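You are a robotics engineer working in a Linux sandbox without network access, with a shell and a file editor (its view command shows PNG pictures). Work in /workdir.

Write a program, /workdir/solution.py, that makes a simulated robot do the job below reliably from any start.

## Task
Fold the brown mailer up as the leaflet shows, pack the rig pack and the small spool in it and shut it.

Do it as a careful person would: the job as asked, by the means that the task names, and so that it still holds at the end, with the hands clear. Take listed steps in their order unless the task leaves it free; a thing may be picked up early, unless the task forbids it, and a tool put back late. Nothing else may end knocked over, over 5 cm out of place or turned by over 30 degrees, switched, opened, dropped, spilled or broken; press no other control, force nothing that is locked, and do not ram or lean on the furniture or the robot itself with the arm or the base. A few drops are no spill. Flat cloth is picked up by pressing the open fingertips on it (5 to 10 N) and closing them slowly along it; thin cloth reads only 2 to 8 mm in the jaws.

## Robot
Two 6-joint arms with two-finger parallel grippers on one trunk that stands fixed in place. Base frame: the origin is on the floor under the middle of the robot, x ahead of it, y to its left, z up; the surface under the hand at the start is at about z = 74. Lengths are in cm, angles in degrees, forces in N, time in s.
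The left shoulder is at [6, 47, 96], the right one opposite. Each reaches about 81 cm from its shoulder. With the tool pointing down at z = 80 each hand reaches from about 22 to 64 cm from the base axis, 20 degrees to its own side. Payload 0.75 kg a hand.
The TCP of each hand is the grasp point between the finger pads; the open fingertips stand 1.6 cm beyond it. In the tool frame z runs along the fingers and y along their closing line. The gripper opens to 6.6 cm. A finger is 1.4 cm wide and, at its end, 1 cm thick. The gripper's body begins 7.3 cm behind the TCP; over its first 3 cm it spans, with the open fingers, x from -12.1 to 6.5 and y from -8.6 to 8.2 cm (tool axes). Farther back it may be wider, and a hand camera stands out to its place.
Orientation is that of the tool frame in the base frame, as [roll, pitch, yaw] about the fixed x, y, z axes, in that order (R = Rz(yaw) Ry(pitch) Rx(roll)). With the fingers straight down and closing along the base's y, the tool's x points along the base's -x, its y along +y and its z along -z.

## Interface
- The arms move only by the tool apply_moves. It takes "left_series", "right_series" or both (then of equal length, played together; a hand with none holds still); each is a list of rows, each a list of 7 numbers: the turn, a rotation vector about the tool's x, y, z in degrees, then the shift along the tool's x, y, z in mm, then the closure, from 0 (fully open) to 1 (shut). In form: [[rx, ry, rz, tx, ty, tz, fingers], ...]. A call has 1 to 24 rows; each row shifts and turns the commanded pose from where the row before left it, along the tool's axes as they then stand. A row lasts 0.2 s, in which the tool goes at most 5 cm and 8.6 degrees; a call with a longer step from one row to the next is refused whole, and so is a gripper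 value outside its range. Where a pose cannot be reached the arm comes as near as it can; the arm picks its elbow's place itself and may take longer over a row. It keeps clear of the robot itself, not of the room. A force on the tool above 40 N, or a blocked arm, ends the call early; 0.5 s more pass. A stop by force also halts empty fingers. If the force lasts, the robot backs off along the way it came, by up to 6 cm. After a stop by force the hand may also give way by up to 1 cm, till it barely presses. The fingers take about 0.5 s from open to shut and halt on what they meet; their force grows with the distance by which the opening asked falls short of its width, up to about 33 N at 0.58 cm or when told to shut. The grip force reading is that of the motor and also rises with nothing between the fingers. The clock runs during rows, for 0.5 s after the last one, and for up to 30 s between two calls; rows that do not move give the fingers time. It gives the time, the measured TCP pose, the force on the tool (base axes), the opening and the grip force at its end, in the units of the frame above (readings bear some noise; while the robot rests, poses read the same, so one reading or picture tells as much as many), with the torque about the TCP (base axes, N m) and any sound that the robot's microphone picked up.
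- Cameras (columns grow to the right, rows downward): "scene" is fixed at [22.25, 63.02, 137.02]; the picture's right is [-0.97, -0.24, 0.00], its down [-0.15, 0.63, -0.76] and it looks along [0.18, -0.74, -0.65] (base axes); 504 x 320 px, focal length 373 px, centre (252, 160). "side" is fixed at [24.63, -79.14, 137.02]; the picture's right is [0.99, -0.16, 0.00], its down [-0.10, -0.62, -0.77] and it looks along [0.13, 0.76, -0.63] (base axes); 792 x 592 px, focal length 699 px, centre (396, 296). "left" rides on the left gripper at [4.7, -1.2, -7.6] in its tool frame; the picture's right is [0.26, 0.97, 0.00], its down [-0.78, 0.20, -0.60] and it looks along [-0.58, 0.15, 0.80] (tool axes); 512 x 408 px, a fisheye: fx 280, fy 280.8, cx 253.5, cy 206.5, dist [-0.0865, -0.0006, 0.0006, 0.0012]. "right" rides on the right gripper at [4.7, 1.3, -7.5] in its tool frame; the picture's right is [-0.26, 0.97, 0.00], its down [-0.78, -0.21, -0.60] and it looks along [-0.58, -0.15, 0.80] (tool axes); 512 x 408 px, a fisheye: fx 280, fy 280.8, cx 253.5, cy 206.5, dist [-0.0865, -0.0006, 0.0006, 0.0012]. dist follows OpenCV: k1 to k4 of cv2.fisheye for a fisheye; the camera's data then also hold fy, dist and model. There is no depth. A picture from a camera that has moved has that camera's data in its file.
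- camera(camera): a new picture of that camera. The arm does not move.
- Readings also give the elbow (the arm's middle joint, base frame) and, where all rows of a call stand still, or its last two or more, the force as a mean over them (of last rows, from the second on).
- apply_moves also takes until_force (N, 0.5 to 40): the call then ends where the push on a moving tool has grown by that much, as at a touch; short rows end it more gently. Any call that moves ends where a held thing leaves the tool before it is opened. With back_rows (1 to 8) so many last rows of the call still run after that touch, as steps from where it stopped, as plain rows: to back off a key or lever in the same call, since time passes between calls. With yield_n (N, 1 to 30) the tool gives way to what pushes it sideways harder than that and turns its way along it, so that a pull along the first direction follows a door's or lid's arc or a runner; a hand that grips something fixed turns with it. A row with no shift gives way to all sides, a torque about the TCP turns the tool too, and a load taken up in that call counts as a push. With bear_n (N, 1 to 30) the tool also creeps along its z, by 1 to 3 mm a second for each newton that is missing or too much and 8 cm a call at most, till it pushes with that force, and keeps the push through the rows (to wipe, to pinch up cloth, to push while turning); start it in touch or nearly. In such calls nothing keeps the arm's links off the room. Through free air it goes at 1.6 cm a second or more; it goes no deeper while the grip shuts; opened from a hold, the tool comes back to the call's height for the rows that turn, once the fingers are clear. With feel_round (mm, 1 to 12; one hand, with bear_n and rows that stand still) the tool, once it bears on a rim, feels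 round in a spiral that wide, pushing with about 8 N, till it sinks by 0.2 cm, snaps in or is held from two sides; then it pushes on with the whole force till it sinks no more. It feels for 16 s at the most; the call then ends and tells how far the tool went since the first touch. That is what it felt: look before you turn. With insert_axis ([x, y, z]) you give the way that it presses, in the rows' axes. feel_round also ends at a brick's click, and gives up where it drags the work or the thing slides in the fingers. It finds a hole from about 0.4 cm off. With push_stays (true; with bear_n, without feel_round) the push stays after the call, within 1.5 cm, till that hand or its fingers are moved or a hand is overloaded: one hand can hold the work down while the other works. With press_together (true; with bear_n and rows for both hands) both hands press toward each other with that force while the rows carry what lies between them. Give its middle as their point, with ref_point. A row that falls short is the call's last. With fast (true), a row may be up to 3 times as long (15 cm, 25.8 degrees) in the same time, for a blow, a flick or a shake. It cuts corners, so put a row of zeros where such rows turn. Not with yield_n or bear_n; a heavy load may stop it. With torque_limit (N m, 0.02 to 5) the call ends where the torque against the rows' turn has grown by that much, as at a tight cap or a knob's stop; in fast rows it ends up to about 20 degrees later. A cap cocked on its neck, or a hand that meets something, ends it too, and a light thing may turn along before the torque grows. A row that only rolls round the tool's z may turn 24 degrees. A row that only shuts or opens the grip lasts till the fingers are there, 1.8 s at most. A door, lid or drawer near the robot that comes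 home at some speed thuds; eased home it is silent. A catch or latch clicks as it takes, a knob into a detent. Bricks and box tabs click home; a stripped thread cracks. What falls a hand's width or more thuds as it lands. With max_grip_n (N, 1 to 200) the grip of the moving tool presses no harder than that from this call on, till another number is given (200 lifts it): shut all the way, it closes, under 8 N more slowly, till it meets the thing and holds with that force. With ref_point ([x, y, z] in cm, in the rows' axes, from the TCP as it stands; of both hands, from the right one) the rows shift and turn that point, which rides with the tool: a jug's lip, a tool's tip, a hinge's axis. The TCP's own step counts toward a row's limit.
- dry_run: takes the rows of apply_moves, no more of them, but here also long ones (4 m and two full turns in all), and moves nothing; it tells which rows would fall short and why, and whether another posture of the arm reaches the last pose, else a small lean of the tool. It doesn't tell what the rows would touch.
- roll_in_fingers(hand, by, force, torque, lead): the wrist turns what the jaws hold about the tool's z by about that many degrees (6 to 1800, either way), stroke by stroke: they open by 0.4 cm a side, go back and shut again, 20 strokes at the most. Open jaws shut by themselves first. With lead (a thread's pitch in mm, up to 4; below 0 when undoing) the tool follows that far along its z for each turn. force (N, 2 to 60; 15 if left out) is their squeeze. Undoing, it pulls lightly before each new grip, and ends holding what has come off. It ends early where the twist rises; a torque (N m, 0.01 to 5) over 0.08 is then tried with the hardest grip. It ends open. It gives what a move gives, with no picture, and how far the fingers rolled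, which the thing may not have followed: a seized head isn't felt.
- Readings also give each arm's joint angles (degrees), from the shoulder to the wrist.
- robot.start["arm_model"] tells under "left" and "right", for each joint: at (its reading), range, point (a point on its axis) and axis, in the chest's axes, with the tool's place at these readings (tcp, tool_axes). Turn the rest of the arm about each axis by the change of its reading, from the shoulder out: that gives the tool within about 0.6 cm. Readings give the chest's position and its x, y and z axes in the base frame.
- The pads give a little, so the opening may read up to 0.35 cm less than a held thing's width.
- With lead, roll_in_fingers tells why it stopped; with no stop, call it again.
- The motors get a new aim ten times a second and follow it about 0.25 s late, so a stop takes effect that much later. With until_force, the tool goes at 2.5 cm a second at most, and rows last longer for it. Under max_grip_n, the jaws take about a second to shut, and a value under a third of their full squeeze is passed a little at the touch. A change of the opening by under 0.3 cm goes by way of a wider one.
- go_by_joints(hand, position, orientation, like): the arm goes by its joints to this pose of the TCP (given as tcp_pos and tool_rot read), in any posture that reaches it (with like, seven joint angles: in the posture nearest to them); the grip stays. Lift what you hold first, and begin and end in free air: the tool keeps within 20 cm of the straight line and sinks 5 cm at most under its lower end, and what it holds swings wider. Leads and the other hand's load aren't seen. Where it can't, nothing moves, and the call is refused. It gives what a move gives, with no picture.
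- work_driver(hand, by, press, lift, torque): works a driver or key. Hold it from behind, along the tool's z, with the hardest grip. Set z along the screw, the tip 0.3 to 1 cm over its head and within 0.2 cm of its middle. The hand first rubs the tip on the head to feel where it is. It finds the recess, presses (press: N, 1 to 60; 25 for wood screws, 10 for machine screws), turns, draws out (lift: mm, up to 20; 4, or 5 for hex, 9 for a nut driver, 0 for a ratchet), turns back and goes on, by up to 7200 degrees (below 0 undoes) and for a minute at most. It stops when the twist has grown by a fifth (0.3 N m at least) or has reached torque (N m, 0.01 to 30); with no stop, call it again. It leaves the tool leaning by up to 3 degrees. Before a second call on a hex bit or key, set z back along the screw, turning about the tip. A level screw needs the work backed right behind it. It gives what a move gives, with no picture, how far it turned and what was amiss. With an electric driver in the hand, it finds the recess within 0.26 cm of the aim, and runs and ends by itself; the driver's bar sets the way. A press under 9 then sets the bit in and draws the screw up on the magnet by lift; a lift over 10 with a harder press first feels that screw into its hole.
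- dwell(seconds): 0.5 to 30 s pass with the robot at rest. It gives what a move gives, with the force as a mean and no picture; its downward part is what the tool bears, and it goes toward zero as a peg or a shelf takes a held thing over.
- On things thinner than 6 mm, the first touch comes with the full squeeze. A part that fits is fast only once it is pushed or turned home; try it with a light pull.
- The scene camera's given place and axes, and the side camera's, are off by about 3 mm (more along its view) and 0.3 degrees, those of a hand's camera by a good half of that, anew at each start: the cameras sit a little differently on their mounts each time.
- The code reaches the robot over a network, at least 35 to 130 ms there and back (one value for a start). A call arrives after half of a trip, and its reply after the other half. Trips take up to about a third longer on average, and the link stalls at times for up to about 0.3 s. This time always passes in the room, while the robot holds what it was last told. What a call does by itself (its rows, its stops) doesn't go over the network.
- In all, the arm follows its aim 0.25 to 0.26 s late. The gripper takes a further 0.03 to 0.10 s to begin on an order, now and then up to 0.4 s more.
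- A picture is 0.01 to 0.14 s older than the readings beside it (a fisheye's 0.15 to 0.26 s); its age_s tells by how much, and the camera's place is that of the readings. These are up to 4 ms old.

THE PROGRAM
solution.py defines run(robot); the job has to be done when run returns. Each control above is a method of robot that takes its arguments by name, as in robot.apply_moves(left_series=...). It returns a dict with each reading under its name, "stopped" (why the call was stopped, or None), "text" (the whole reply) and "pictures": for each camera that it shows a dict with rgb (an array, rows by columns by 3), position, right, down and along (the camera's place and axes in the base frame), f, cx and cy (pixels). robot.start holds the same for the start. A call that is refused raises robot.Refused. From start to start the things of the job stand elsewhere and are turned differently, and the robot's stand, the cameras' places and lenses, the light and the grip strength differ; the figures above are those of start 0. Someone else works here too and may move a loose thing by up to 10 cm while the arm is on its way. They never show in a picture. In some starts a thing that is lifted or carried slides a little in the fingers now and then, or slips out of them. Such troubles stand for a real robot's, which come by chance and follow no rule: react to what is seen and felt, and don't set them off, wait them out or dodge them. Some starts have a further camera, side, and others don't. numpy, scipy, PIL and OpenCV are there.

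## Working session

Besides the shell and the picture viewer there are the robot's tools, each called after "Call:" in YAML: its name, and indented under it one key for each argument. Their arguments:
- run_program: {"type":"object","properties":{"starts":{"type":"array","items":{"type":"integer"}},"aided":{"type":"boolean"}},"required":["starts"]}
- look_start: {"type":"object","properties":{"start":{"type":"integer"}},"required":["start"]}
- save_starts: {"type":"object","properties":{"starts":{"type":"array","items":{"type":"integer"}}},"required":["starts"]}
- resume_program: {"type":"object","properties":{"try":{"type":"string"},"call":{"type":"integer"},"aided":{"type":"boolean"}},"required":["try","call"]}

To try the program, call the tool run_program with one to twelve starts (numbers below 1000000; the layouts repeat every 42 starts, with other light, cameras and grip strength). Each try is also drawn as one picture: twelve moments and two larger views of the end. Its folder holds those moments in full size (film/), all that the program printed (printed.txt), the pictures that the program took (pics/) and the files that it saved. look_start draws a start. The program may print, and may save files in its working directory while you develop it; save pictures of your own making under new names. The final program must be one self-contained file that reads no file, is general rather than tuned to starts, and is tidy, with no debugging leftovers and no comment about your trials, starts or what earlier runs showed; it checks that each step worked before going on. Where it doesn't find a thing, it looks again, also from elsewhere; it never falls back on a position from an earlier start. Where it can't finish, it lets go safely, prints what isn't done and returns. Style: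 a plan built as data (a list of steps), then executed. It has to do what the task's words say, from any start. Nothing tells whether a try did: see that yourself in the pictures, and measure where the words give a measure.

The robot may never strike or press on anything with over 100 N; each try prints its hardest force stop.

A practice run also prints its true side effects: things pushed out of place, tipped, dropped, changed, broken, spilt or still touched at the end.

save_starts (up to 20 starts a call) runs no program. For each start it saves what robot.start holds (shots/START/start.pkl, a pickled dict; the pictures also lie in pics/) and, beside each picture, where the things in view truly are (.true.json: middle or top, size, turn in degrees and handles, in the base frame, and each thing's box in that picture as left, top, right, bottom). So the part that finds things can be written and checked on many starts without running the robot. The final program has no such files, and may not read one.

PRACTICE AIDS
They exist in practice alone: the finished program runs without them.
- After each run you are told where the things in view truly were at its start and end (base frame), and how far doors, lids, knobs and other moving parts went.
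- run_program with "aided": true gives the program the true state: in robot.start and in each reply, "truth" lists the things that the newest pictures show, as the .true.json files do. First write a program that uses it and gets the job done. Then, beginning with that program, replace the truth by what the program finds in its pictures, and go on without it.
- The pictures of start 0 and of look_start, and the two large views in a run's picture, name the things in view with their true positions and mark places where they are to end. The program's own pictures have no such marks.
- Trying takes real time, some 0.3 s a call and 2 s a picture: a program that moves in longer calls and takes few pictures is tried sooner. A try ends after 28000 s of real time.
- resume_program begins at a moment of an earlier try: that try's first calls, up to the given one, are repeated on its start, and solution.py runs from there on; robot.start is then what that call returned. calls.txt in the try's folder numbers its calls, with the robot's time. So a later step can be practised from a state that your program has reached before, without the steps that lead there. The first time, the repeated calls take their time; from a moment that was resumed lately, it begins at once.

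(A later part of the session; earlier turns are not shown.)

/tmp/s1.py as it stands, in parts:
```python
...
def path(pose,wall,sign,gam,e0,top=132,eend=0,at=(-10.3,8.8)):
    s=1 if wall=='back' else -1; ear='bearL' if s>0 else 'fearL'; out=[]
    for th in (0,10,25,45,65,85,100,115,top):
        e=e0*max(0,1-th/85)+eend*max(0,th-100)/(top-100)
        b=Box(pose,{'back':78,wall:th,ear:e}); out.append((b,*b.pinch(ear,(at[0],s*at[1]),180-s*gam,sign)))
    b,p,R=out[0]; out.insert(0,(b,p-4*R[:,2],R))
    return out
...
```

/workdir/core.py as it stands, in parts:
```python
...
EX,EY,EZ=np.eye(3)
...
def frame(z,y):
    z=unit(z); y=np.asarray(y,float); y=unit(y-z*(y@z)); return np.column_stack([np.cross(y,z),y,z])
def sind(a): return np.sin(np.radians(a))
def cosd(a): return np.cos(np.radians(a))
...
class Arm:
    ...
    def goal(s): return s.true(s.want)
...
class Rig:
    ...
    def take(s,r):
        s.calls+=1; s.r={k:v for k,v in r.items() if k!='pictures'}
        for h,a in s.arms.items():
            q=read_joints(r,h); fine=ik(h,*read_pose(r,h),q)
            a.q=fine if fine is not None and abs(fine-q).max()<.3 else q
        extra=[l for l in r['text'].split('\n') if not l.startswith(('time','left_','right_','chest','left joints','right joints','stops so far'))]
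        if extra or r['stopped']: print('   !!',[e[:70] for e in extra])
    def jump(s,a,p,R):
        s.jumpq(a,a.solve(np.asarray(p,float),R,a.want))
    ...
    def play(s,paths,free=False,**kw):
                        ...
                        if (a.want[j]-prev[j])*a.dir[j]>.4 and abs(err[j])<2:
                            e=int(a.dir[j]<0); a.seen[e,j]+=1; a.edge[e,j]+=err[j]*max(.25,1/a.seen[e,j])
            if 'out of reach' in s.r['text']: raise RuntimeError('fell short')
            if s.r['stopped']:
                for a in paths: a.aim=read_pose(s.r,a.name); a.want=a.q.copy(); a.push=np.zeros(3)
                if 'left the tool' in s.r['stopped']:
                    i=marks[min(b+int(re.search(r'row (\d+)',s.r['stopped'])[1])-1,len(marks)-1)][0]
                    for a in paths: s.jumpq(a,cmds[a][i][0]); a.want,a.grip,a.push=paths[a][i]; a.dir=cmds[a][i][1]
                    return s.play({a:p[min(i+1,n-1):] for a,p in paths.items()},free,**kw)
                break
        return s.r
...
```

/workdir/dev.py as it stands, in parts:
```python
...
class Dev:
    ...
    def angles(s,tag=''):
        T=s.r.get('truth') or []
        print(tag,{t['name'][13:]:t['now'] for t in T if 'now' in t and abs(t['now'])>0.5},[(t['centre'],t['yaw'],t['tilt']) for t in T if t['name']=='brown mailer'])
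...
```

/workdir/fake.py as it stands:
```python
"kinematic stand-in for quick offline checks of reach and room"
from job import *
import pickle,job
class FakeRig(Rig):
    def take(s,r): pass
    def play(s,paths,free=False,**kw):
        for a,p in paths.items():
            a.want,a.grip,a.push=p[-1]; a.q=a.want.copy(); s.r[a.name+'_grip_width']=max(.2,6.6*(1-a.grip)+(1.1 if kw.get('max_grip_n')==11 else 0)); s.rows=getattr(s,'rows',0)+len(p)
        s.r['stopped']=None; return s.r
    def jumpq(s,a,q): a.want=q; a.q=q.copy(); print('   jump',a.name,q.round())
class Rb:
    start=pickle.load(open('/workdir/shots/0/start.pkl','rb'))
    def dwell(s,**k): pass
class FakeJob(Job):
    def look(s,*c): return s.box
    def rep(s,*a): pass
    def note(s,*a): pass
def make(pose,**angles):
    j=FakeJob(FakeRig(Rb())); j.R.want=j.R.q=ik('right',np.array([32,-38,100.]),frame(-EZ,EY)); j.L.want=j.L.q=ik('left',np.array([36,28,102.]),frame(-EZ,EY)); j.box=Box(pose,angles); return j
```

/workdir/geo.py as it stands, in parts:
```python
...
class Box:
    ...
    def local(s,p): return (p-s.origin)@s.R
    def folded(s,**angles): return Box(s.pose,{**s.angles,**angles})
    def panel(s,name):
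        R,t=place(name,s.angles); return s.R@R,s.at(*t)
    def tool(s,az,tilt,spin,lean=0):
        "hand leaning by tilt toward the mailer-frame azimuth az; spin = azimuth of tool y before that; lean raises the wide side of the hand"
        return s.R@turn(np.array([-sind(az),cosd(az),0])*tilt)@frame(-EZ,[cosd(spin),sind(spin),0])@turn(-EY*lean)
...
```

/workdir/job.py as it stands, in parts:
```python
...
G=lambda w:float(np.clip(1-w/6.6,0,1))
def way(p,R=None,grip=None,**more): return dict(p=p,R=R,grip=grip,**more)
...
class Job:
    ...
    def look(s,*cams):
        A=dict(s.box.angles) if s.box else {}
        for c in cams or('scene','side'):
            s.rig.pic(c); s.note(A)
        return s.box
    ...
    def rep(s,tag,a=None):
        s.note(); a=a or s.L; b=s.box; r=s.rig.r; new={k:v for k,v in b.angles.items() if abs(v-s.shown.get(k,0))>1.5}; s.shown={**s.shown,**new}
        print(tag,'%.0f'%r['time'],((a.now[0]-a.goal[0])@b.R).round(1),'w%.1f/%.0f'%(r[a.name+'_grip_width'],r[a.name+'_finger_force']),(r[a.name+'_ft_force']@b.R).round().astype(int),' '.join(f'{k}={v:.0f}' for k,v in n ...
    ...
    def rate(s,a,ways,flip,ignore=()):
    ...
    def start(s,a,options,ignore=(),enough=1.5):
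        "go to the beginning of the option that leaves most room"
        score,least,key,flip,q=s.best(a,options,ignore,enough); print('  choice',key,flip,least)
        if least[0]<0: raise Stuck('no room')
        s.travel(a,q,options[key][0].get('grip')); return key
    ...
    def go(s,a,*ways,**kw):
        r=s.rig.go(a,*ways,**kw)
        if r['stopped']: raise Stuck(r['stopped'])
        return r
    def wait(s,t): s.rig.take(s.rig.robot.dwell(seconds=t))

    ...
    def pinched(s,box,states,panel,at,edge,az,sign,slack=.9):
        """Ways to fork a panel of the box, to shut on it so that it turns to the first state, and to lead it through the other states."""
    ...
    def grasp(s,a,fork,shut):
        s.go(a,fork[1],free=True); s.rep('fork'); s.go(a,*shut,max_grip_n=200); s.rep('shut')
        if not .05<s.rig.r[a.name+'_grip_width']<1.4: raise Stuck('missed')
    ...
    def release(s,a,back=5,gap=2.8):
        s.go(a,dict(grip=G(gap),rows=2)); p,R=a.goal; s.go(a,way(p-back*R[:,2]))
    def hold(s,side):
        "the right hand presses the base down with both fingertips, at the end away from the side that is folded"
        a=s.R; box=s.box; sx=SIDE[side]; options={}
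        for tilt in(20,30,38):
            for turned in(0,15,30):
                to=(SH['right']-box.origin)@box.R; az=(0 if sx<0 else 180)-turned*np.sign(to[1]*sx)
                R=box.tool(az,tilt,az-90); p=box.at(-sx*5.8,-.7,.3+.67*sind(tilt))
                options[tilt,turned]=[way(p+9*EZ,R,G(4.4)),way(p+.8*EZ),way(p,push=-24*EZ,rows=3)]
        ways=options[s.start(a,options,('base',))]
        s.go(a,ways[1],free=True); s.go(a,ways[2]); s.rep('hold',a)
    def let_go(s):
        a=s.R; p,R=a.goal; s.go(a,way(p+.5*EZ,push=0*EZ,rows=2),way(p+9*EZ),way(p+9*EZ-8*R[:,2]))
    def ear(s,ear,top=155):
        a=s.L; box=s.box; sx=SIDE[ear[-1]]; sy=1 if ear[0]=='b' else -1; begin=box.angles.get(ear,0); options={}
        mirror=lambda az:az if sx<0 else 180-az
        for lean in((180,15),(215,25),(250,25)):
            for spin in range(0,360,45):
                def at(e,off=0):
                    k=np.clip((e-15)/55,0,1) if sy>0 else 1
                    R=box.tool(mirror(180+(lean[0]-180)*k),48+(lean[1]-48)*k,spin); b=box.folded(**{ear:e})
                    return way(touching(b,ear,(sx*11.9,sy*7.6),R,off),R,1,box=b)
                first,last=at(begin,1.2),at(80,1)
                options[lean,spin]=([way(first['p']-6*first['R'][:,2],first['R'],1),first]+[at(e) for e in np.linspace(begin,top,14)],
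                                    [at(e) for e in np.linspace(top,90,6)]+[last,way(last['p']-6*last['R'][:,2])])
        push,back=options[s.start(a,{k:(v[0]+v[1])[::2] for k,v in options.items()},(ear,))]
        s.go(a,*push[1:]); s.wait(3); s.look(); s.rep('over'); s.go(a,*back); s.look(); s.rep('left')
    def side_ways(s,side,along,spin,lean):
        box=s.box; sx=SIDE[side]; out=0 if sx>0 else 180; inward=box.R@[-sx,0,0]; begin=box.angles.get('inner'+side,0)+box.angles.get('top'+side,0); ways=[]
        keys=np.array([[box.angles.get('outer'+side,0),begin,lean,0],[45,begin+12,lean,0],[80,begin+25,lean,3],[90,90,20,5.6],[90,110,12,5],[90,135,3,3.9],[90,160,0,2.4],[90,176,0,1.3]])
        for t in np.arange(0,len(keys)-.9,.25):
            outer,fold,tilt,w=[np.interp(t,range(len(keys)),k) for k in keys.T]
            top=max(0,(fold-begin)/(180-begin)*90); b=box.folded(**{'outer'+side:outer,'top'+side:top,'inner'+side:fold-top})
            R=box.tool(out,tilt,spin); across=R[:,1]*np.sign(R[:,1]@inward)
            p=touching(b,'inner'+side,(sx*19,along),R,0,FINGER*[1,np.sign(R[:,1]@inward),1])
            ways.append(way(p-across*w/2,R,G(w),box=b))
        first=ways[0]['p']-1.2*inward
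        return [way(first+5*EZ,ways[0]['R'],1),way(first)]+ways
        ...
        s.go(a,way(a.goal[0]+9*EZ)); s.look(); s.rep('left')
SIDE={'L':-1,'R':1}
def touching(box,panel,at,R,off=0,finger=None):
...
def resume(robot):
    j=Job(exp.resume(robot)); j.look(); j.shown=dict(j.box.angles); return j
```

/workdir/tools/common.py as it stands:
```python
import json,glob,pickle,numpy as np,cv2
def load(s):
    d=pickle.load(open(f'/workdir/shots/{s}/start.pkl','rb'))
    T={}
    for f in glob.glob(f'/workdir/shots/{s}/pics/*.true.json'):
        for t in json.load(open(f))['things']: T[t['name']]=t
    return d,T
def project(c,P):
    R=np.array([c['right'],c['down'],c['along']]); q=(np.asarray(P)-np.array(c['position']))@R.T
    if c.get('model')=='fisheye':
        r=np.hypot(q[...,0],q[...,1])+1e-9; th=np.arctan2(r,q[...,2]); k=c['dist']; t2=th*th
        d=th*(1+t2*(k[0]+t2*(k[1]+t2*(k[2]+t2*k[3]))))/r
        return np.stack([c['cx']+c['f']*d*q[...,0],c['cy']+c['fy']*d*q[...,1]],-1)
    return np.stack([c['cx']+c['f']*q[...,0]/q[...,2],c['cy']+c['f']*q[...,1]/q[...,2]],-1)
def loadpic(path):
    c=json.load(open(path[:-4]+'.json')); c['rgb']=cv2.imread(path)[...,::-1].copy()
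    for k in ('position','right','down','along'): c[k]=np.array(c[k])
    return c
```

Call:
resume_program:
  try: "039_start0"
  call: 110
  aided: true

```text
start 0: the program ran to its end; ended at 218 s after 30 calls; force stops 0; side effects: none; picture: runs/041_start0/film.png
truly, at the start (base frame, cm): brown mailer middle [35.6, 3.3, 74.1], turned -72.0 degrees; rig pack middle [41.0, -31.7, 75.7], turned -92.0 degrees; brown mailer inside top [36.0, 3.5, 74.3], turned -72.0 degrees; small spool middle [31.7, -31.4, 75.7], turned -92.0 degrees; brown mailer back wall middle [43.3, 5.8, 74.1], turned to -0.0 degrees (shut 90.0, open 0.0); brown mailer front wall middle [28.0, 0.9, 74.1], turned to 0.0 degrees (shut 90.0, open 0.0); brown mailer left outer wall middle [32.1, 14.5, 74.1], turned to -0.0 degrees (shut 90.0, open 0.0); blue beaded hook middle [41.2, -47.6, 75.6], turned -96.0 degrees; brown mailer left back ear middle [39.9, 16.0, 74.1], turned to 0.0 degrees (shut 90.0, open 0.0); brown mailer left front ear middle [24.8, 11.2, 74.1], turned to -0.0 degrees (shut 90.0, open 0.0); red beaded hook middle [50.9, -46.2, 75.6], turned -76.0 degrees; brown mailer left wall top middle [31.1, 17.6, 74.1], turned to -0.0 degrees (shut 90.0, open 0.0); yellow beaded hook middle [32.7, -45.8, 75.6], turned -82.0 degrees; brown mailer right outer wall middle [39.2, -7.9, 74.1], turned to -0.0 degrees (shut 90.0, open 0.0); order board middle [36.5, -31.6, 74.4], turned -92.0 degrees; brown mailer right back ear middle [46.4, -4.5, 74.1], turned to 0.0 degrees (shut 90.0, open 0.0)
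truly, at the end (base frame, cm): brown mailer middle [37.6, 16.0, 74.2], turned -80.0 degrees; rig pack middle [41.0, -31.7, 75.7], turned -92.0 degrees; brown mailer inside top [38.0, 16.1, 74.3], turned -80.0 degrees; small spool middle [31.7, -31.4, 75.7], turned -92.0 degrees; brown mailer left back ear middle [41.4, 27.6, 76.8], turned to -5.3 degrees (shut 90.0, open 0.0); brown mailer left inner wall middle [34.4, 33.9, 74.4], turned to 0.2 degrees (shut 90.0, open 0.0); brown mailer left wall top middle [34.9, 30.8, 74.2], turned to 1.3 degrees (shut 90.0, open 0.0); brown mailer left outer wall middle [35.5, 27.6, 74.2], turned to 0.8 degrees (shut 90.0, open 0.0); brown mailer left front ear middle [30.0, 25.6, 76.8], turned to -1.1 degrees (shut 90.0, open 0.0); brown mailer back wall middle [43.2, 17.0, 77.0], turned to 79.9 degrees (shut 90.0, open 0.0); brown mailer lid middle [44.4, 17.3, 84.8], turned to 1.3 degrees (shut 90.0, open 0.0); brown mailer tuck flap middle [45.5, 17.5, 92.2], turned to 0.3 degrees (shut 90.0, open 0.0); brown mailer front wall middle [32.0, 15.0, 77.0], turned to 78.3 degrees (shut 90.0, open 0.0); brown mailer right lid wing middle [46.2, 7.6, 84.8], turned to 0.5 degrees (shut 90.0, open 0.0); brown mailer right back ear middle [45.3, 6.5, 76.8], turned to -6.2 degrees (shut 90.0, open 0.0); order board middle [36.5, -31.6, 74.4], turned -92.0 degrees
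truly, parts that move: brown mailer back wall turns from 90 (shut) to 0 (open) degrees: -0 at the start, -0 to 143.7 on the way, 79.9 at the end; brown mailer front wall turns from 90 (shut) to 0 (open) degrees: 0 at the start, 0 to 138.9 on the way, 78.3 at the end; brown mailer left outer wall turns from 90 (shut) to 0 (open) degrees: -0 at the start, -0 to 2.7 on the way, 0.8 at the end; brown mailer left back ear turns from 90 (shut) to 0 (open) degrees: 0 at the start, -26.8 to 55.4 on the way, -5.3 at the end; brown mailer left front ear turns from 90 (shut) to 0 (open) degrees: -0 at the start, -5.8 to -0 on the way, -1.1 at the end; brown mailer left wall top turns from 90 (shut) to 0 (open) degrees: -0 at the start, -0 to 1.3 on the way, 1.3 at the end; brown mailer right outer wall turns from 90 (shut) to 0 (open) degrees: -0 at the start, -0 to 0.5 on the way, -0 at the end; brown mailer right back ear turns from 90 (shut) to 0 (open) degrees: 0 at the start, -19.2 to 0.8 on the way, -6.2 at the end
  choice (85, 5.5, 1) False (1.1, 'back')
fork 170 [-0.1 -0.   0.2] w5.6/0 [1 0 1]  [ 37.7  20.8 -63. ] 
   !! ['stopped in row 15 (left hand): the held thing left the tool; the comma']
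shut 176 [0.2 0.  0.1] w0.5/7 [ 1 -1  2] front=76 back=2 [ 38.6  20.7 -64. ] TILT 2
over 184 [0.2 0.1 0.3] w0.5/7 [-3 -3  4] front=139 fearR=-6 fearL=-6 back=0 [ 38.7  20.7 -64. ] 
left 189 [0.1 0.1 0. ] w2.8/0 [ 0  1 -2] front=79 fearR=-1 fearL=-1 [ 38.   20.6 -63. ] 
  choice (25, -1) True (0.5, 'table')
fork 196 [-0.3  0.4  0.4] w2.8/0 [-11   1  18] wingL=23 [ 38.   20.6 -63. ] 
shut 198 [ 0.4 -0.1  0.2] w0.2/33 [ 0 -1  0] bearL=55 [ 38.1  19.6 -63. ] 
over 210 [0.4 0.5 0.9] w0.2/33 [1 1 4] back=144 bearR=-19 outerL=3 bearL=-27 [ 39.1  19.8 -74. ] TILT 3
left 218 [0.2 0.  0.2] w2.8/0 [ 0  2 -2] back=80 bearR=-6 outerL=1 bearL=-5 [ 37.6  16.  -80. ]
```

```bash
cd /workdir
python - <<'E'
s=open('job.py').read()
i=s.index("    def hold(s,side):"); j=s.index("    def ear(s,ear")
s=s[:i]+'''    def hold(s,side):
        "the right hand pinches the front wall, at the end away from the side that is folded, and presses it down"
        a=s.R; box=s.box; sx=SIDE[side]; options={}
        for tilt in(40,30,50):
            for sign in(1,-1):
                at=np.array([-sx*5.6,-8.9]); az=270-sx*tilt; edge=at+2.05/cosd(tilt)*np.array([cosd(az),sind(az)])
                options[tilt,sign]=s.pinched(box,[box.folded(front=90)],'front',at,edge,az,sign,1.3)
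        fork,shut,lead=options[s.start(a,{k:v[0]+v[2] for k,v in options.items()},('front','fearL','fearR'))]
        s.grasp(a,fork,shut); s.go(a,dict(lead[0],push=-16*EZ,rows=2)); s.look(); s.rep('hold',a)
    def let_go(s):
        s.go(s.R,dict(push=0*EZ,rows=2)); s.release(s.R,7)
'''+s[j:]
s=s.replace("s.go(a,fork[1],free=True); s.rep('fork'); s.go(a,*shut,max_grip_n=200); s.rep('shut')","s.go(a,fork[1],free=True); s.rep('fork',a); s.go(a,*shut,max_grip_n=200); s.rep('shut',a)")
s=s.replace("for lean in((180,15),(215,25),(250,25)):","for lean in((180,15),(180,35),(215,25),(215,40),(250,25)):").replace("for spin in range(0,360,45):","for spin in range(0,360,30):")
i=s.index("    def side_ways(s,"); j=s.index("SIDE={'L'")
s=s[:i]+'''    def lift_ways(s,side,along,spin,lean,top=38):
        box=s.box; sx=SIDE[side]; inward=box.R@[-sx,0,0]; R=box.tool(90-90*sx,5,spin,lean); across=R[:,1]*np.sign(R[:,1]@inward)
        def at(angle,off=0,up=0,strut=0,down=0,**k):
            t=-inward*cosd(angle)+EZ*sind(angle)
            return way(box.at(sx*8.83,along,.08+.67*abs(sind(lean))+up)+(12.12+off)*t+3.3*across,R,0,push=-strut*t-down*EZ,**k)
        return ([at(0,.9,5),at(0,.9,.9)],[at(0,.6,down=2),at(0,strut=8,rows=2)],
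                [at(x,strut=7-x/12) for x in(.7,1.5,2.5,4,6,9,13,18,23,28,33,top)],[at(top,2.5)])
    def lift(s,side):
        a=s.L; options={(along,spin,lean):s.lift_ways(side,along,spin,lean) for along in(-2.6,) for spin in(0,180) for lean in(0,15,25)}
        near,touch,up,off=options[s.start(a,{k:v[0]+v[2][5::3]+v[3] for k,v in options.items()},tuple(n+side for n in('outer','top','inner')))]
        s.go(a,near[1],free=True); s.go(a,*touch); s.rep('touch'); s.go(a,*up); s.wait(1.5); s.look(); s.rep('up'); s.go(a,*off); s.look(); s.rep('left')
    def side_ways(s,side,along,spin,lean,depth=1.7):
        box=s.box; sx=SIDE[side]; inward=box.R@[-sx,0,0]; ways=[]; outer,top,inner=[box.angles.get(n+side,0) for n in('outer','top','inner')]
        keys=np.array([[outer,top,inner,30,0],[50,top+5,inner+5,30,0],[85,top+15,inner+15,25,2.5],[90,45,45,20,5.6],[90,55,55,12,5.2],[90,68,67,3,4.],[90,80,80,0,2.5],[90,88,88,0,1.4]])
        for t in np.arange(0,len(keys)-.9,.25):
            outer,top,inner,tilt,w=[np.interp(t,range(len(keys)),k) for k in keys.T]
            b=box.folded(**{'outer'+side:outer,'top'+side:top,'inner'+side:inner}); P,o=b.panel('inner'+side)
            R=box.tool(90-90*sx,tilt,spin,lean); across=R[:,1]*np.sign(R[:,1]@inward); slope=min(outer+top+inner,360)
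            slope=max(slope,102-tilt); corners=[across*(w/2+k)+R[:,0]*x for k in(0,.85) for x in(-.67,.67)]
            touch=P@[sx*20.95,along,-.15]+o-depth*(EZ*sind(slope)-inward*cosd(slope)); n=inward*sind(slope)+EZ*cosd(slope)
            corner=max(corners,key=lambda c:c@n); corner=corner-(corner@box.R[:,1])*box.R[:,1]
            ways.append(way(touch-corner,R,G(w),box=b))
        first=ways[0]['p']-1.5*inward
        return [way(first+5*EZ-2*inward,ways[0]['R'],1),way(first)]+ways
    def side(s,side):
        a=s.L; options={(along,spin,lean):s.side_ways(side,along,spin,lean) for along in(0,) for spin in(0,180) for lean in(0,15,25,32)}
        ways=options[s.start(a,{k:v[::2] for k,v in options.items()},tuple(n+side for n in('outer','top','inner')))]
        for lo,hi in((1,7),(7,11),(11,15),(15,19),(19,23),(23,27),(27,99)):
            s.go(a,*ways[lo:hi]); s.look(); s.rep(f'side {hi}')
        s.go(a,dict(grip=1,rows=4)); s.look(); s.rep('squeeze')
        s.go(a,dict(grip=G(3),rows=4)); s.look(); s.rep('open')
        s.go(a,way(a.goal[0]+9*EZ)); s.look(); s.rep('left')
'''+s[j:]
open('job.py','w').write(s)
s=open('core.py').read()
s=s.replace("return s.play({a:p[min(i+1,n-1):] for a,p in paths.items()},free,**kw)","return s.play({a:[(p[i][0],p[i][1]*.9,p[i][2])]+p[min(i+1,n-1):] for a,p in paths.items()},free,**kw)")
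s=s.replace("print('   !!',[e[:70] for e in extra])","print('   !!',[e[:170] for e in extra])")
open('core.py','w').write(s)
E
cat > /tmp/s3.py <<'E'
import sys; sys.path.insert(0,'/workdir')
from fake import *
def t(f,*a):
    try: f(*a)
    except Exception as e: print('  FAIL',repr(e))
j=make((37.6,16,-80),front=78,back=80); j.foot=66
t(j.hold,'L'); j.box=j.box.folded(front=90); t(j.ear,'fearL'); j.box=j.box.folded(fearL=92); t(j.ear,'bearL'); j.box=j.box.folded(bearL=92)
t(j.lift,'L')
j.box=j.box.folded(outerL=13,innerL=3); t(j.side,'L')
for w in j.side_ways('L',0,0,25)[::2]: print(j.box.local(w['p']),w['grip'])
E
time python /tmp/s3.py
```

```text
  choice (30, -1) False (np.float64(3.1), 'joints')
  choice ((180, 35), 210) False (1.7, 'wingL')
  choice ((215, 40), 210) False (1.4, 'wingL')
  choice (-2.6, 0, 0) False (2.0, 'robot')
  choice (0, 180, 32) True (np.float64(0.2), 'joints')
   jump left [ -1.   4. 164. -38. -33.  58.]
[-24.46   0.     6.22] 1
[-20.96   0.     1.22] 1.0
[-19.14   0.     5.24] 1.0
[-15.99   0.     8.31] 1.0
[-12.75  -0.     9.68] 0.8106060606060606
[-9.52  0.    9.52] 0.6212121212121212
[-8.23  0.    7.87] 0.38636363636363635
[-7.13  0.    5.89] 0.1515151515151515
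[-7.07  0.    5.38] 0.18181818181818177
[-7.11 -0.    4.87] 0.21212121212121204
[-7.14  0.    4.26] 0.3030303030303031
[-7.31  0.    3.7 ] 0.3939393939393939
[-7.56 -0.    3.13] 0.5075757575757576
[-7.91  0.    2.69] 0.6212121212121212
[-8.15  0.    2.47] 0.7045454545454546
[-8.42  0.    2.33] 0.7878787878787878
real	0m18.082s
user	0m17.096s
sys	0m0.274s
```

```bash
cd /workdir; cat > /tmp/s5.py <<'E'
import sys; sys.path.insert(0,'/workdir')
from fake import *
for pose in((37.6,16,-80),(37.6,16,-95),(37.6,16,-110),(37.6,24,-95),(37.6,10,-95)):
  j=make(pose,front=90,back=80,fearL=92,bearL=92,outerL=13,innerL=3); j.foot=66
  j.hold('L')
  for spin in(0,180):
    for lean in(-15,0,15,25,32):
        w=j.side_ways('L',0,spin,lean)[::3]
        print(pose,spin,lean,[(float(r[0][0]),r[0][1]) for r in[j.rate(j.L,w,f,('outerL','topL','innerL')) for f in(False,True)]])
E
time python /tmp/s5.py
```

```text
  choice (30, -1) False (np.float64(3.1), 'joints')
(37.6, 16, -80) 0 -15 [(-11.2, 'joints'), (-1.1, 'joints')]
(37.6, 16, -80) 0 0 [(-10.9, 'joints'), (-1.4, 'joints')]
(37.6, 16, -80) 0 15 [(-8.3, 'joints'), (0.0, 'lid')]
(37.6, 16, -80) 0 25 [(-7.3, 'joints'), (0.0, 'lid')]
(37.6, 16, -80) 0 32 [(-6.9, 'joints'), (0.0, 'lid')]
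(37.6, 16, -80) 180 -15 [(0.0, 'lid'), (-8.3, 'joints')]
(37.6, 16, -80) 180 0 [(0.0, 'tuck'), (-10.9, 'joints')]
(37.6, 16, -80) 180 15 [(-0.0, 'joints'), (-1.3, 'joints')]
(37.6, 16, -80) 180 25 [(-2.2, 'joints'), (-2.2, 'joints')]
(37.6, 16, -80) 180 32 [(-0.8, 'joints'), (0.1, 'joints')]
  choice (30, -1) False (np.float64(3.6), 'joints')
(37.6, 16, -95) 0 -15 [(-11.9, 'joints'), (-5.5, 'joints')]
(37.6, 16, -95) 0 0 [(-7.5, 'joints'), (-1.4, 'joints')]
(37.6, 16, -95) 0 15 [(-5.9, 'joints'), (0.0, 'lid')]
(37.6, 16, -95) 0 25 [(-5.4, 'joints'), (0.0, 'lid')]
(37.6, 16, -95) 0 32 [(-5.2, 'joints'), (0.0, 'lid')]
(37.6, 16, -95) 180 -15 [(0.0, 'lid'), (-5.9, 'joints')]
(37.6, 16, -95) 180 0 [(0.0, 'tuck'), (-7.5, 'joints')]
(37.6, 16, -95) 180 15 [(0.0, 'lid'), (-2.0, 'joints')]
(37.6, 16, -95) 180 25 [(-1.9, 'joints'), (-1.9, 'joints')]
(37.6, 16, -95) 180 32 [(-0.9, 'joints'), (-0.9, 'joints')]
  choice (30, -1) False (2.8, 'robot')
(37.6, 16, -110) 0 -15 [(-6.5, 'joints'), (-3.5, 'joints')]
(37.6, 16, -110) 0 0 [(-4.3, 'joints'), (-1.4, 'joints')]
(37.6, 16, -110) 0 15 [(-3.6, 'joints'), (-0.7, 'joints')]
(37.6, 16, -110) 0 25 [(-3.4, 'joints'), (-0.4, 'joints')]
(37.6, 16, -110) 0 32 [(-3.3, 'joints'), (-0.3, 'joints')]
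(37.6, 16, -110) 180 -15 [(0.0, 'lid'), (-3.6, 'joints')]
(37.6, 16, -110) 180 0 [(0.0, 'tuck'), (-4.3, 'joints')]
(37.6, 16, -110) 180 15 [(0.0, 'lid'), (-4.1, 'joints')]
(37.6, 16, -110) 180 25 [(-0.6, 'joints'), (-0.6, 'joints')]
(37.6, 16, -110) 180 32 [(-1.5, 'joints'), (-1.5, 'joints')]
  choice (50, 1) False (np.float64(1.5), 'joints')
(37.6, 24, -95) 0 -15 [(-1.1, 'joints'), (1.1, 'joints')]
(37.6, 24, -95) 0 0 [(-5.4, 'joints'), (-1.4, 'joints')]
(37.6, 24, -95) 0 15 [(-4.2, 'joints'), (-0.4, 'joints')]
(37.6, 24, -95) 0 25 [(-3.8, 'joints'), (-0.0, 'joints')]
(37.6, 24, -95) 0 32 [(-3.7, 'joints'), (0.0, 'lid')]
(37.6, 24, -95) 180 -15 [(0.0, 'lid'), (-4.2, 'joints')]
(37.6, 24, -95) 180 0 [(0.0, 'tuck'), (-5.4, 'joints')]
(37.6, 24, -95) 180 15 [(0.0, 'lid'), (-1.1, 'joints')]
(37.6, 24, -95) 180 25 [(-2.0, 'joints'), (-2.0, 'joints')]
(37.6, 24, -95) 180 32 [(-0.4, 'joints'), (-0.4, 'joints')]
  choice (30, -1) False (np.float64(3.3), 'joints')
(37.6, 10, -95) 0 -15 [(-12.9, 'joints'), (-5.3, 'joints')]
(37.6, 10, -95) 0 0 [(-8.8, 'joints'), (-1.4, 'joints')]
(37.6, 10, -95) 0 15 [(-7.1, 'joints'), (0.0, 'lid')]
(37.6, 10, -95) 0 25 [(-6.6, 'joints'), (0.0, 'lid')]
(37.6, 10, -95) 0 32 [(-6.4, 'joints'), (0.0, 'lid')]
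(37.6, 10, -95) 180 -15 [(0.0, 'lid'), (-7.1, 'joints')]
(37.6, 10, -95) 180 0 [(0.0, 'tuck'), (-8.8, 'joints')]
(37.6, 10, -95) 180 15 [(0.0, 'lid'), (-6.0, 'joints')]
(37.6, 10, -95) 180 25 [(-1.4, 'joints'), (-1.4, 'joints')]
(37.6, 10, -95) 180 32 [(-1.3, 'joints'), (-1.3, 'joints')]
real	0m3.856s
user	0m3.988s
sys	0m0.080s
```

```bash
cd /workdir; python - <<'E'
s=open('job.py').read()
s=s.replace("keys=np.array([[outer,top,inner,30,0],[50,top+5,inner+5,30,0],[85,top+15,inner+15,25,2.5],[90,45,45,20,5.6],[90,55,55,12,5.2],","keys=np.array([[outer,top,inner,18,0],[50,top+8,inner+8,14,0],[85,top+18,inner+18,12,2.5],[90,45,45,12,5.6],[90,55,55,9,5.2],")
s=s.replace("R=box.tool(90-90*sx,tilt,spin,lean); across=R[:,1]*np.sign(R[:,1]@inward); slope","R=box.tool(90-90*sx,tilt,spin,lean*np.clip(t-.4,0,1)); across=R[:,1]*np.sign(R[:,1]@inward); slope")
s=s.replace("for along in(0,) for spin in(0,180) for lean in(0,15,25,32)}","for along in(-.8,-1.6) for spin in(0,180) for lean in(0,20,28)}")
open('job.py','w').write(s)
E
cat > /tmp/s5.py <<'E'
import sys; sys.path.insert(0,'/workdir')
from fake import *
for pose in((37.6,16,-80),(37.6,16,-60),(37.6,16,-110),(37.6,24,-65),(37.6,24,-95),(37.6,10,-95)):
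  j=make(pose,front=90,back=80,fearL=92,bearL=92,outerL=13,innerL=3); j.foot=66
  j.hold('L')
  for spin,leans in((0,(0,)),(180,(20,28))):
    for lean in leans:
      for al in(-.8,-1.6):
        w=j.side_ways('L',al,spin,lean)[::2]
        print(pose,spin,lean,al,[(float(r[0][0]),r[0][1]) for r in[j.rate(j.L,w,f,('outerL','topL','innerL')) for f in(False,True)]])
E
time python /tmp/s5.py
```

```text
  choice (30, -1) False (np.float64(3.1), 'joints')
(37.6, 16, -80) 0 0 -0.8 [(-11.1, 'joints'), (-1.4, 'joints')]
(37.6, 16, -80) 0 0 -1.6 [(-11.3, 'joints'), (-1.4, 'joints')]
(37.6, 16, -80) 180 20 -0.8 [(1.1, 'arm'), (-7.2, 'joints')]
(37.6, 16, -80) 180 20 -1.6 [(0.9, 'arm'), (-7.5, 'joints')]
(37.6, 16, -80) 180 28 -0.8 [(1.0, 'joints'), (-1.2, 'joints')]
(37.6, 16, -80) 180 28 -1.6 [(0.9, 'joints'), (-1.2, 'joints')]
  choice (40, 1) False (np.float64(1.4), 'joints')
(37.6, 16, -60) 0 0 -0.8 [(-1.4, 'joints'), (-1.4, 'joints')]
(37.6, 16, -60) 0 0 -1.6 [(-1.4, 'joints'), (-1.4, 'joints')]
(37.6, 16, -60) 180 20 -0.8 [(-0.3, 'joints'), (-9.3, 'joints')]
(37.6, 16, -60) 180 20 -1.6 [(-0.4, 'joints'), (-9.4, 'joints')]
(37.6, 16, -60) 180 28 -0.8 [(-0.3, 'joints'), (-12.1, 'joints')]
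(37.6, 16, -60) 180 28 -1.6 [(-0.4, 'joints'), (-12.0, 'joints')]
  choice (30, -1) False (2.8, 'robot')
(37.6, 16, -110) 0 0 -0.8 [(-4.4, 'joints'), (-1.4, 'joints')]
(37.6, 16, -110) 0 0 -1.6 [(-4.4, 'joints'), (-1.4, 'joints')]
(37.6, 16, -110) 180 20 -0.8 [(0.7, 'joints'), (-4.7, 'joints')]
(37.6, 16, -110) 180 20 -1.6 [(0.6, 'joints'), (-2.3, 'joints')]
(37.6, 16, -110) 180 28 -0.8 [(-1.7, 'joints'), (-1.7, 'joints')]
(37.6, 16, -110) 180 28 -1.6 [(-1.9, 'joints'), (-1.9, 'joints')]
  choice (40, 1) False (-9, 'reach')Traceback (most recent call last):
  File "/tmp/s5.py", line 5, in <module>
    j.hold('L')
    ~~~~~~^^^^^
  File "/workdir/job.py", line 167, in hold
    fork,shut,lead=options[s.start(a,{k:v[0]+v[2] for k,v in options.items()},('front','fearL','fearR'))]
                           ~~~~~~~^^^^^^^^^^^^^^^^^^^^^^^^^^^^^^^^^^^^^^^^^^^^^^^^^^^^^^^^^^^^^^^^^^^^^^
  File "/workdir/job.py", line 66, in start
    if least[0]<0: raise Stuck('no room')
                   ^^^^^^^^^^^^^^^^^^^^^^
job.Stuck: no room

real	0m3.503s
user	0m3.316s
sys	0m0.169s
```

```bash
cd /workdir; cat > solution.py <<'E'
import sys; sys.path.insert(0,'/workdir')
from job import *
def run(robot):
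    j=resume(robot); j.foot=66
    try:
        j.hold('L'); j.ear('fearL'); j.ear('bearL'); print('CALL',j.rig.calls); j.lift('L'); j.side('L')
    except Stuck as e: print('STUCK',e); j.look()
E
tail -2 runs/041_start0/calls.txt
```

```text
139 217.7 s camera
140 217.9 s camera
```

Call:
resume_program:
  try: "041_start0"
  call: 140
  aided: true

```text
start 0: the program ran to its end; ended at 288 s after 41 calls; force stops 1, the hardest at 56 N; side effects: post box front is still touched; picture: runs/042_start0/film.png
truly, at the start (base frame, cm): brown mailer middle [35.6, 3.3, 74.1], turned -72.0 degrees; rig pack middle [41.0, -31.7, 75.7], turned -92.0 degrees; brown mailer inside top [36.0, 3.5, 74.3], turned -72.0 degrees; small spool middle [31.7, -31.4, 75.7], turned -92.0 degrees; brown mailer back wall middle [43.3, 5.8, 74.1], turned to -0.0 degrees (shut 90.0, open 0.0); brown mailer front wall middle [28.0, 0.9, 74.1], turned to 0.0 degrees (shut 90.0, open 0.0); brown mailer left outer wall middle [32.1, 14.5, 74.1], turned to -0.0 degrees (shut 90.0, open 0.0); blue beaded hook middle [41.2, -47.6, 75.6], turned -96.0 degrees; brown mailer left back ear middle [39.9, 16.0, 74.1], turned to 0.0 degrees (shut 90.0, open 0.0); brown mailer left front ear middle [24.8, 11.2, 74.1], turned to -0.0 degrees (shut 90.0, open 0.0); red beaded hook middle [50.9, -46.2, 75.6], turned -76.0 degrees; brown mailer left wall top middle [31.1, 17.6, 74.1], turned to -0.0 degrees (shut 90.0, open 0.0); yellow beaded hook middle [32.7, -45.8, 75.6], turned -82.0 degrees; brown mailer right outer wall middle [39.2, -7.9, 74.1], turned to -0.0 degrees (shut 90.0, open 0.0); order board middle [36.5, -31.6, 74.4], turned -92.0 degrees; brown mailer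 right back ear middle [46.4, -4.5, 74.1], turned to 0.0 degrees (shut 90.0, open 0.0)
truly, at the end (base frame, cm): brown mailer middle [36.7, 16.5, 74.2], turned -86.0 degrees; rig pack middle [41.0, -31.7, 75.7], turned -92.0 degrees; brown mailer inside top [37.1, 16.5, 74.3], turned -86.0 degrees; small spool middle [31.7, -31.4, 75.7], turned -92.0 degrees; brown mailer right front ear middle [32.2, 5.5, 76.9], turned to -1.1 degrees (shut 90.0, open 0.0); brown mailer left inner wall middle [35.6, 34.5, 75.3], turned to -0.5 degrees (shut 90.0, open 0.0); brown mailer front wall middle [31.6, 16.2, 77.0], turned to 89.6 degrees (shut 90.0, open 0.0); brown mailer left wall top middle [35.8, 31.4, 75.0], turned to -0.8 degrees (shut 90.0, open 0.0); brown mailer right outer wall middle [37.5, 4.8, 74.2], turned to 0.3 degrees (shut 90.0, open 0.0); brown mailer right wall top middle [37.7, 1.5, 74.2], turned to 0.1 degrees (shut 90.0, open 0.0); brown mailer left outer wall middle [36.0, 28.2, 74.5], turned to 7.5 degrees (shut 90.0, open 0.0); brown mailer right back ear middle [43.8, 6.2, 76.6], turned to -5.9 degrees (shut 90.0, open 0.0); brown mailer back wall middle [43.0, 16.9, 76.8], turned to 66.6 degrees (shut 90.0, open 0.0); brown mailer right inner wall middle [37.9, -1.6, 74.2], turned to -0.0 degrees (shut 90.0, open 0.0); brown mailer left front ear middle [33.3, 25.1, 76.9], turned to 82.4 degrees (shut 90.0, open 0.0); brown mailer left back ear middle [40.4, 25.1, 77.6], turned to 92.0 degrees (shut 90.0, open 0.0)
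truly, parts that move: brown mailer back wall turns from 90 (shut) to 0 (open) degrees: -0 at the start, -0 to 143.7 on the way, 66.6 at the end; brown mailer front wall turns from 90 (shut) to 0 (open) degrees: 0 at the start, 0 to 138.3 on the way, 89.6 at the end; brown mailer left outer wall turns from 90 (shut) to 0 (open) degrees: -0 at the start, -0 to 27.3 on the way, 7.5 at the end; brown mailer left back ear turns from 90 (shut) to 0 (open) degrees: 0 at the start, -27.7 to 159.6 on the way, 92 at the end; brown mailer left front ear turns from 90 (shut) to 0 (open) degrees: -0 at the start, -4.9 to 143.4 on the way, 82.4 at the end; brown mailer left wall top turns from 90 (shut) to 0 (open) degrees: -0 at the start, -0.8 to 1.3 on the way, -0.8 at the end; brown mailer right outer wall turns from 90 (shut) to 0 (open) degrees: -0 at the start, -0 to 0.5 on the way, 0.3 at the end; brown mailer right back ear turns from 90 (shut) to 0 (open) degrees: 0 at the start, -19.1 to 0.8 on the way, -5.9 at the end
  choice (30, 1) False (np.float64(3.0), 'joints')
fork 225 [ 0.   0.  -0.1] w3.4/0 [ 3 -3  1]  [ 36.5  16.8 -86. ] 
shut 228 [-0.1  0.2  0. ] w0.2/33 [ 4 -3  2] back=75 front=90 [ 36.8  16.8 -86. ] 
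hold 229 [-0.   0.1  0. ] w0.2/33 [-9  5 13] wingL=23 [ 36.8  16.7 -86. ] 
  choice ((180, 35), 120) True (1.7, 'wingL')
over 245 [-0.2  0.2 -0.1] w0.0/25 [-1  4 -3] fearL=143 [ 36.8  16.6 -86. ] 
left 248 [0.3 0.2 0.1] w0.0/26 [ 1  2 -2]  [ 36.8  16.6 -86. ] 
  choice ((215, 40), 210) True (1.4, 'wingL')
over 267 [ 0.1  0.2 -0.1] w0.0/26 [-1 -1  1] bearL=159 back=69 fearL=82 [ 36.8  16.5 -87. ] 
left 270 [ 0.1  0.1 -0. ] w0.0/25 [ 1  2 -2] bearL=92 back=66 [ 36.8  16.5 -87. ] 
CALL 26
  choice (-2.6, 180, 0) False (3.2, 'wingL')
touch 276 [0.  0.  0.1] w6.6/0 [-9 -2  0]  [ 36.8  16.5 -87. ] 
up 282 [ 0.1 -0.2 -0.2] w6.6/0 [-3  0 -2] innerL=11 outerL=27 [ 36.8  16.5 -86. ] 
left 283 [ 0.2 -0.1 -0.1] w6.6/0 [ 1  2 -1] topL=-1 innerL=-0 outerL=7 [ 36.8  16.5 -86. ] 
  choice (-0.8, 180, 20) False (np.float64(0.7), 'joints')
   !! ['stopped in row 4 (left hand): the force on the tool passed its limit at 56 N (the readings are from after the stop); the commanded pose is now the measured one']
STUCK stopped in row 4 (left hand): the force on the tool passed its limit at 56 N (the readings are from after the stop); the commanded pose is now the measured one
```

View /workdir/runs/042_start0/film.png

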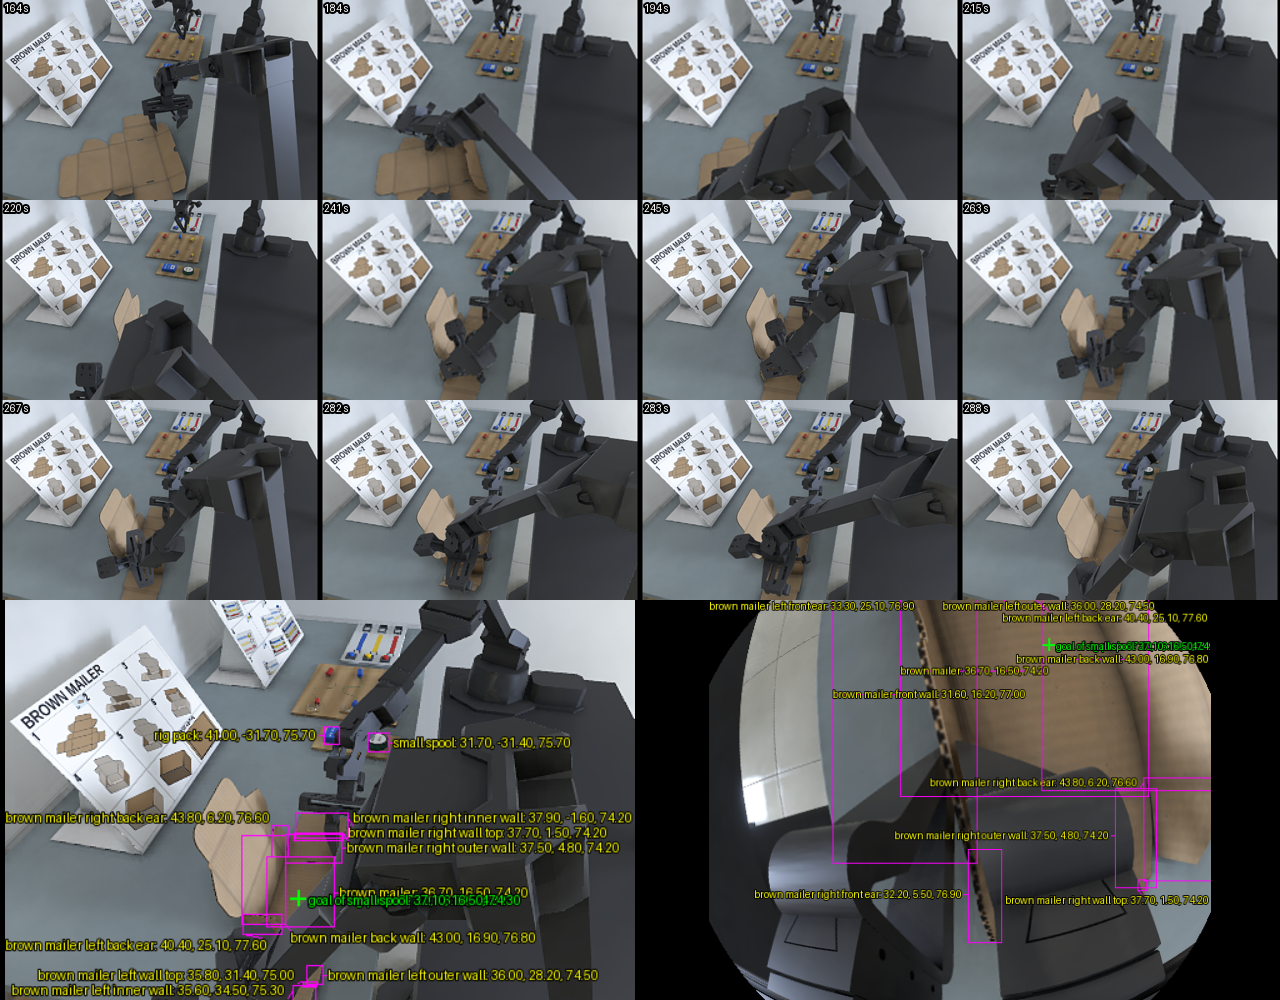

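```bash
cd /workdir; grep -h wingL runs/03[6-9]*/printed.txt | cut -c1-150; python - <<'E'
import sys; sys.path.insert(0,'tools')
from common import *
names={}
for s in range(42):
    d,T=load(s)
    for n,t in T.items():
        if not n.startswith('brown mailer'): names.setdefault(n,[]).append((s,t.get('centre') or t.get('top'),t.get('size')))
for n,v in names.items(): print(n,len(v),v[0])
E
```

```text
flat 99 [-0.11 -0.16  0.  ] w 6.05 0.1 [-1. -1. 18.] wingL=23 [ 38.   20.6 -89. ] 
squeeze 100 [-0.8  -0.13 -0.03] w 5.59 4.1 [-6. -5. 20.] wingL=23 [ 38.1  20.9 -89. ] 
up 103 [-0.47 -0.05 -0.14] w 4.45 8.2 [-8. -2. 17.] wingL=23 bearL=53 [ 38.1  20.9 -89. ] 
open 106 [-0.05  0.04  0.01] w 6.63 0.0 [ 2.  4. -1.] wingL=23 bearL=24 [ 38.3  19.7 -89. ] 
look 107 [-0.02  0.07  0.03] w 6.63 0.0 [-1. -0. -2.] wingL=23 bearL=24 [ 38.3  19.7 -89. ] 
flat 109 [-0.18 -0.22  0.01] w 6.63 0.1 [ 1. -0. 16.] wingL=23 bearL=24 [ 38.3  19.7 -89. ] 
squeeze 110 [-0.83 -0.18 -0.04] w 5.81 0.1 [-6. -3. 17.] wingL=23 bearL=24 [ 38.4  20.  -89. ] 
up 112 [ 0.02 -0.13 -0.51] w 3.97 0.0 [-2.  1. 12.] wingL=23 bearL=85 [ 38.4  20.  -89. ] 
open 115 [-0.01  0.06  0.02] w 6.65 0.1 [ 2.  3. -1.] wingL=23 bearL=41 [ 38.4  18.7 -90. ] 
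look 116 [ 0.08  0.07 -0.05] w 6.65 0.0 [ 0. -0. -1.] wingL=23 bearL=41 [ 38.4  18.7 -90. ] 
fork 119 [0.04 0.08 0.17] w 2.62 0.0 [ 0.  6. -2.] wingL=23 bearL=41 [ 38.4  18.7 -90. ] 
pinch 121 [ 0.1  -0.07  0.01] w 0.17 32.4 [-1. -2.  4.] wingL=23 bearL=50 [ 38.2  18.4 -91. ] 
roll 45 123 [ 0.15 -0.01  0.16] w 0.18 33.2 [1. 2. 2.] wingL=23 bearL=24 back=43 [ 38.5  18.3 -90. ] 
roll 90 126 [0.17 0.06 0.32] w 0.18 33.0 [0. 1. 4.] wingL=23 back=88 [ 38.8  18.3 -90. ] 
rig pack 42 (0, [41.0, -31.7, 75.7], [5.0, 6.5, 1.7])
small spool 42 (0, [31.7, -31.4, 75.7], [5.4, 5.4, 1.7])
blue beaded hook 7 (0, [41.2, -47.6, 75.6], [6.7, 3.3, 1.4])
red beaded hook 6 (0, [50.9, -46.2, 75.6], [6.7, 3.3, 1.4])
yellow beaded hook 8 (0, [32.7, -45.8, 75.6], [6.7, 3.3, 1.4])
order board 24 (0, [36.5, -31.6, 74.4], [10.0, 20.0, 0.9])
blue lead weight 2 (21, [42.0, -57.2, 75.7], [4.5, 1.8, 1.6])
yellow lead weight 2 (21, [34.6, -54.7, 75.7], [4.5, 1.8, 1.6])
rig keeper 2 (21, [41.0, -83.0, 75.3], [33.0, 18.0, 2.7])
red lead weight 2 (21, [51.0, -55.7, 75.7], [4.5, 1.8, 1.6])
mailer leaflet 1 (27, [63.5, 27.5, 87.3], [42.0, 19.3, 26.5])
blue rig braid 1 (41, [42.0, -37.8, 75.0], None)
rig parts board 1 (41, [42.0, -37.5, 74.7], [32.0, 28.0, 1.5])
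```

```bash
cd /workdir
cat > solution.py <<'E'
import sys; sys.path.insert(0,'/workdir')
from job import *
def run(robot):
    rig=Rig(robot); L=rig.L
    rig.jump(L,[40,32,108],rot(EZ,20)@frame(-EZ,EY))
    p=rig.pic('left')
    print([(t['name'],t.get('centre'),t.get('size'),t.get('yaw')) for t in rig.r['truth'] if 'mailer' not in t['name']])
E
```

```text
(no output)
```

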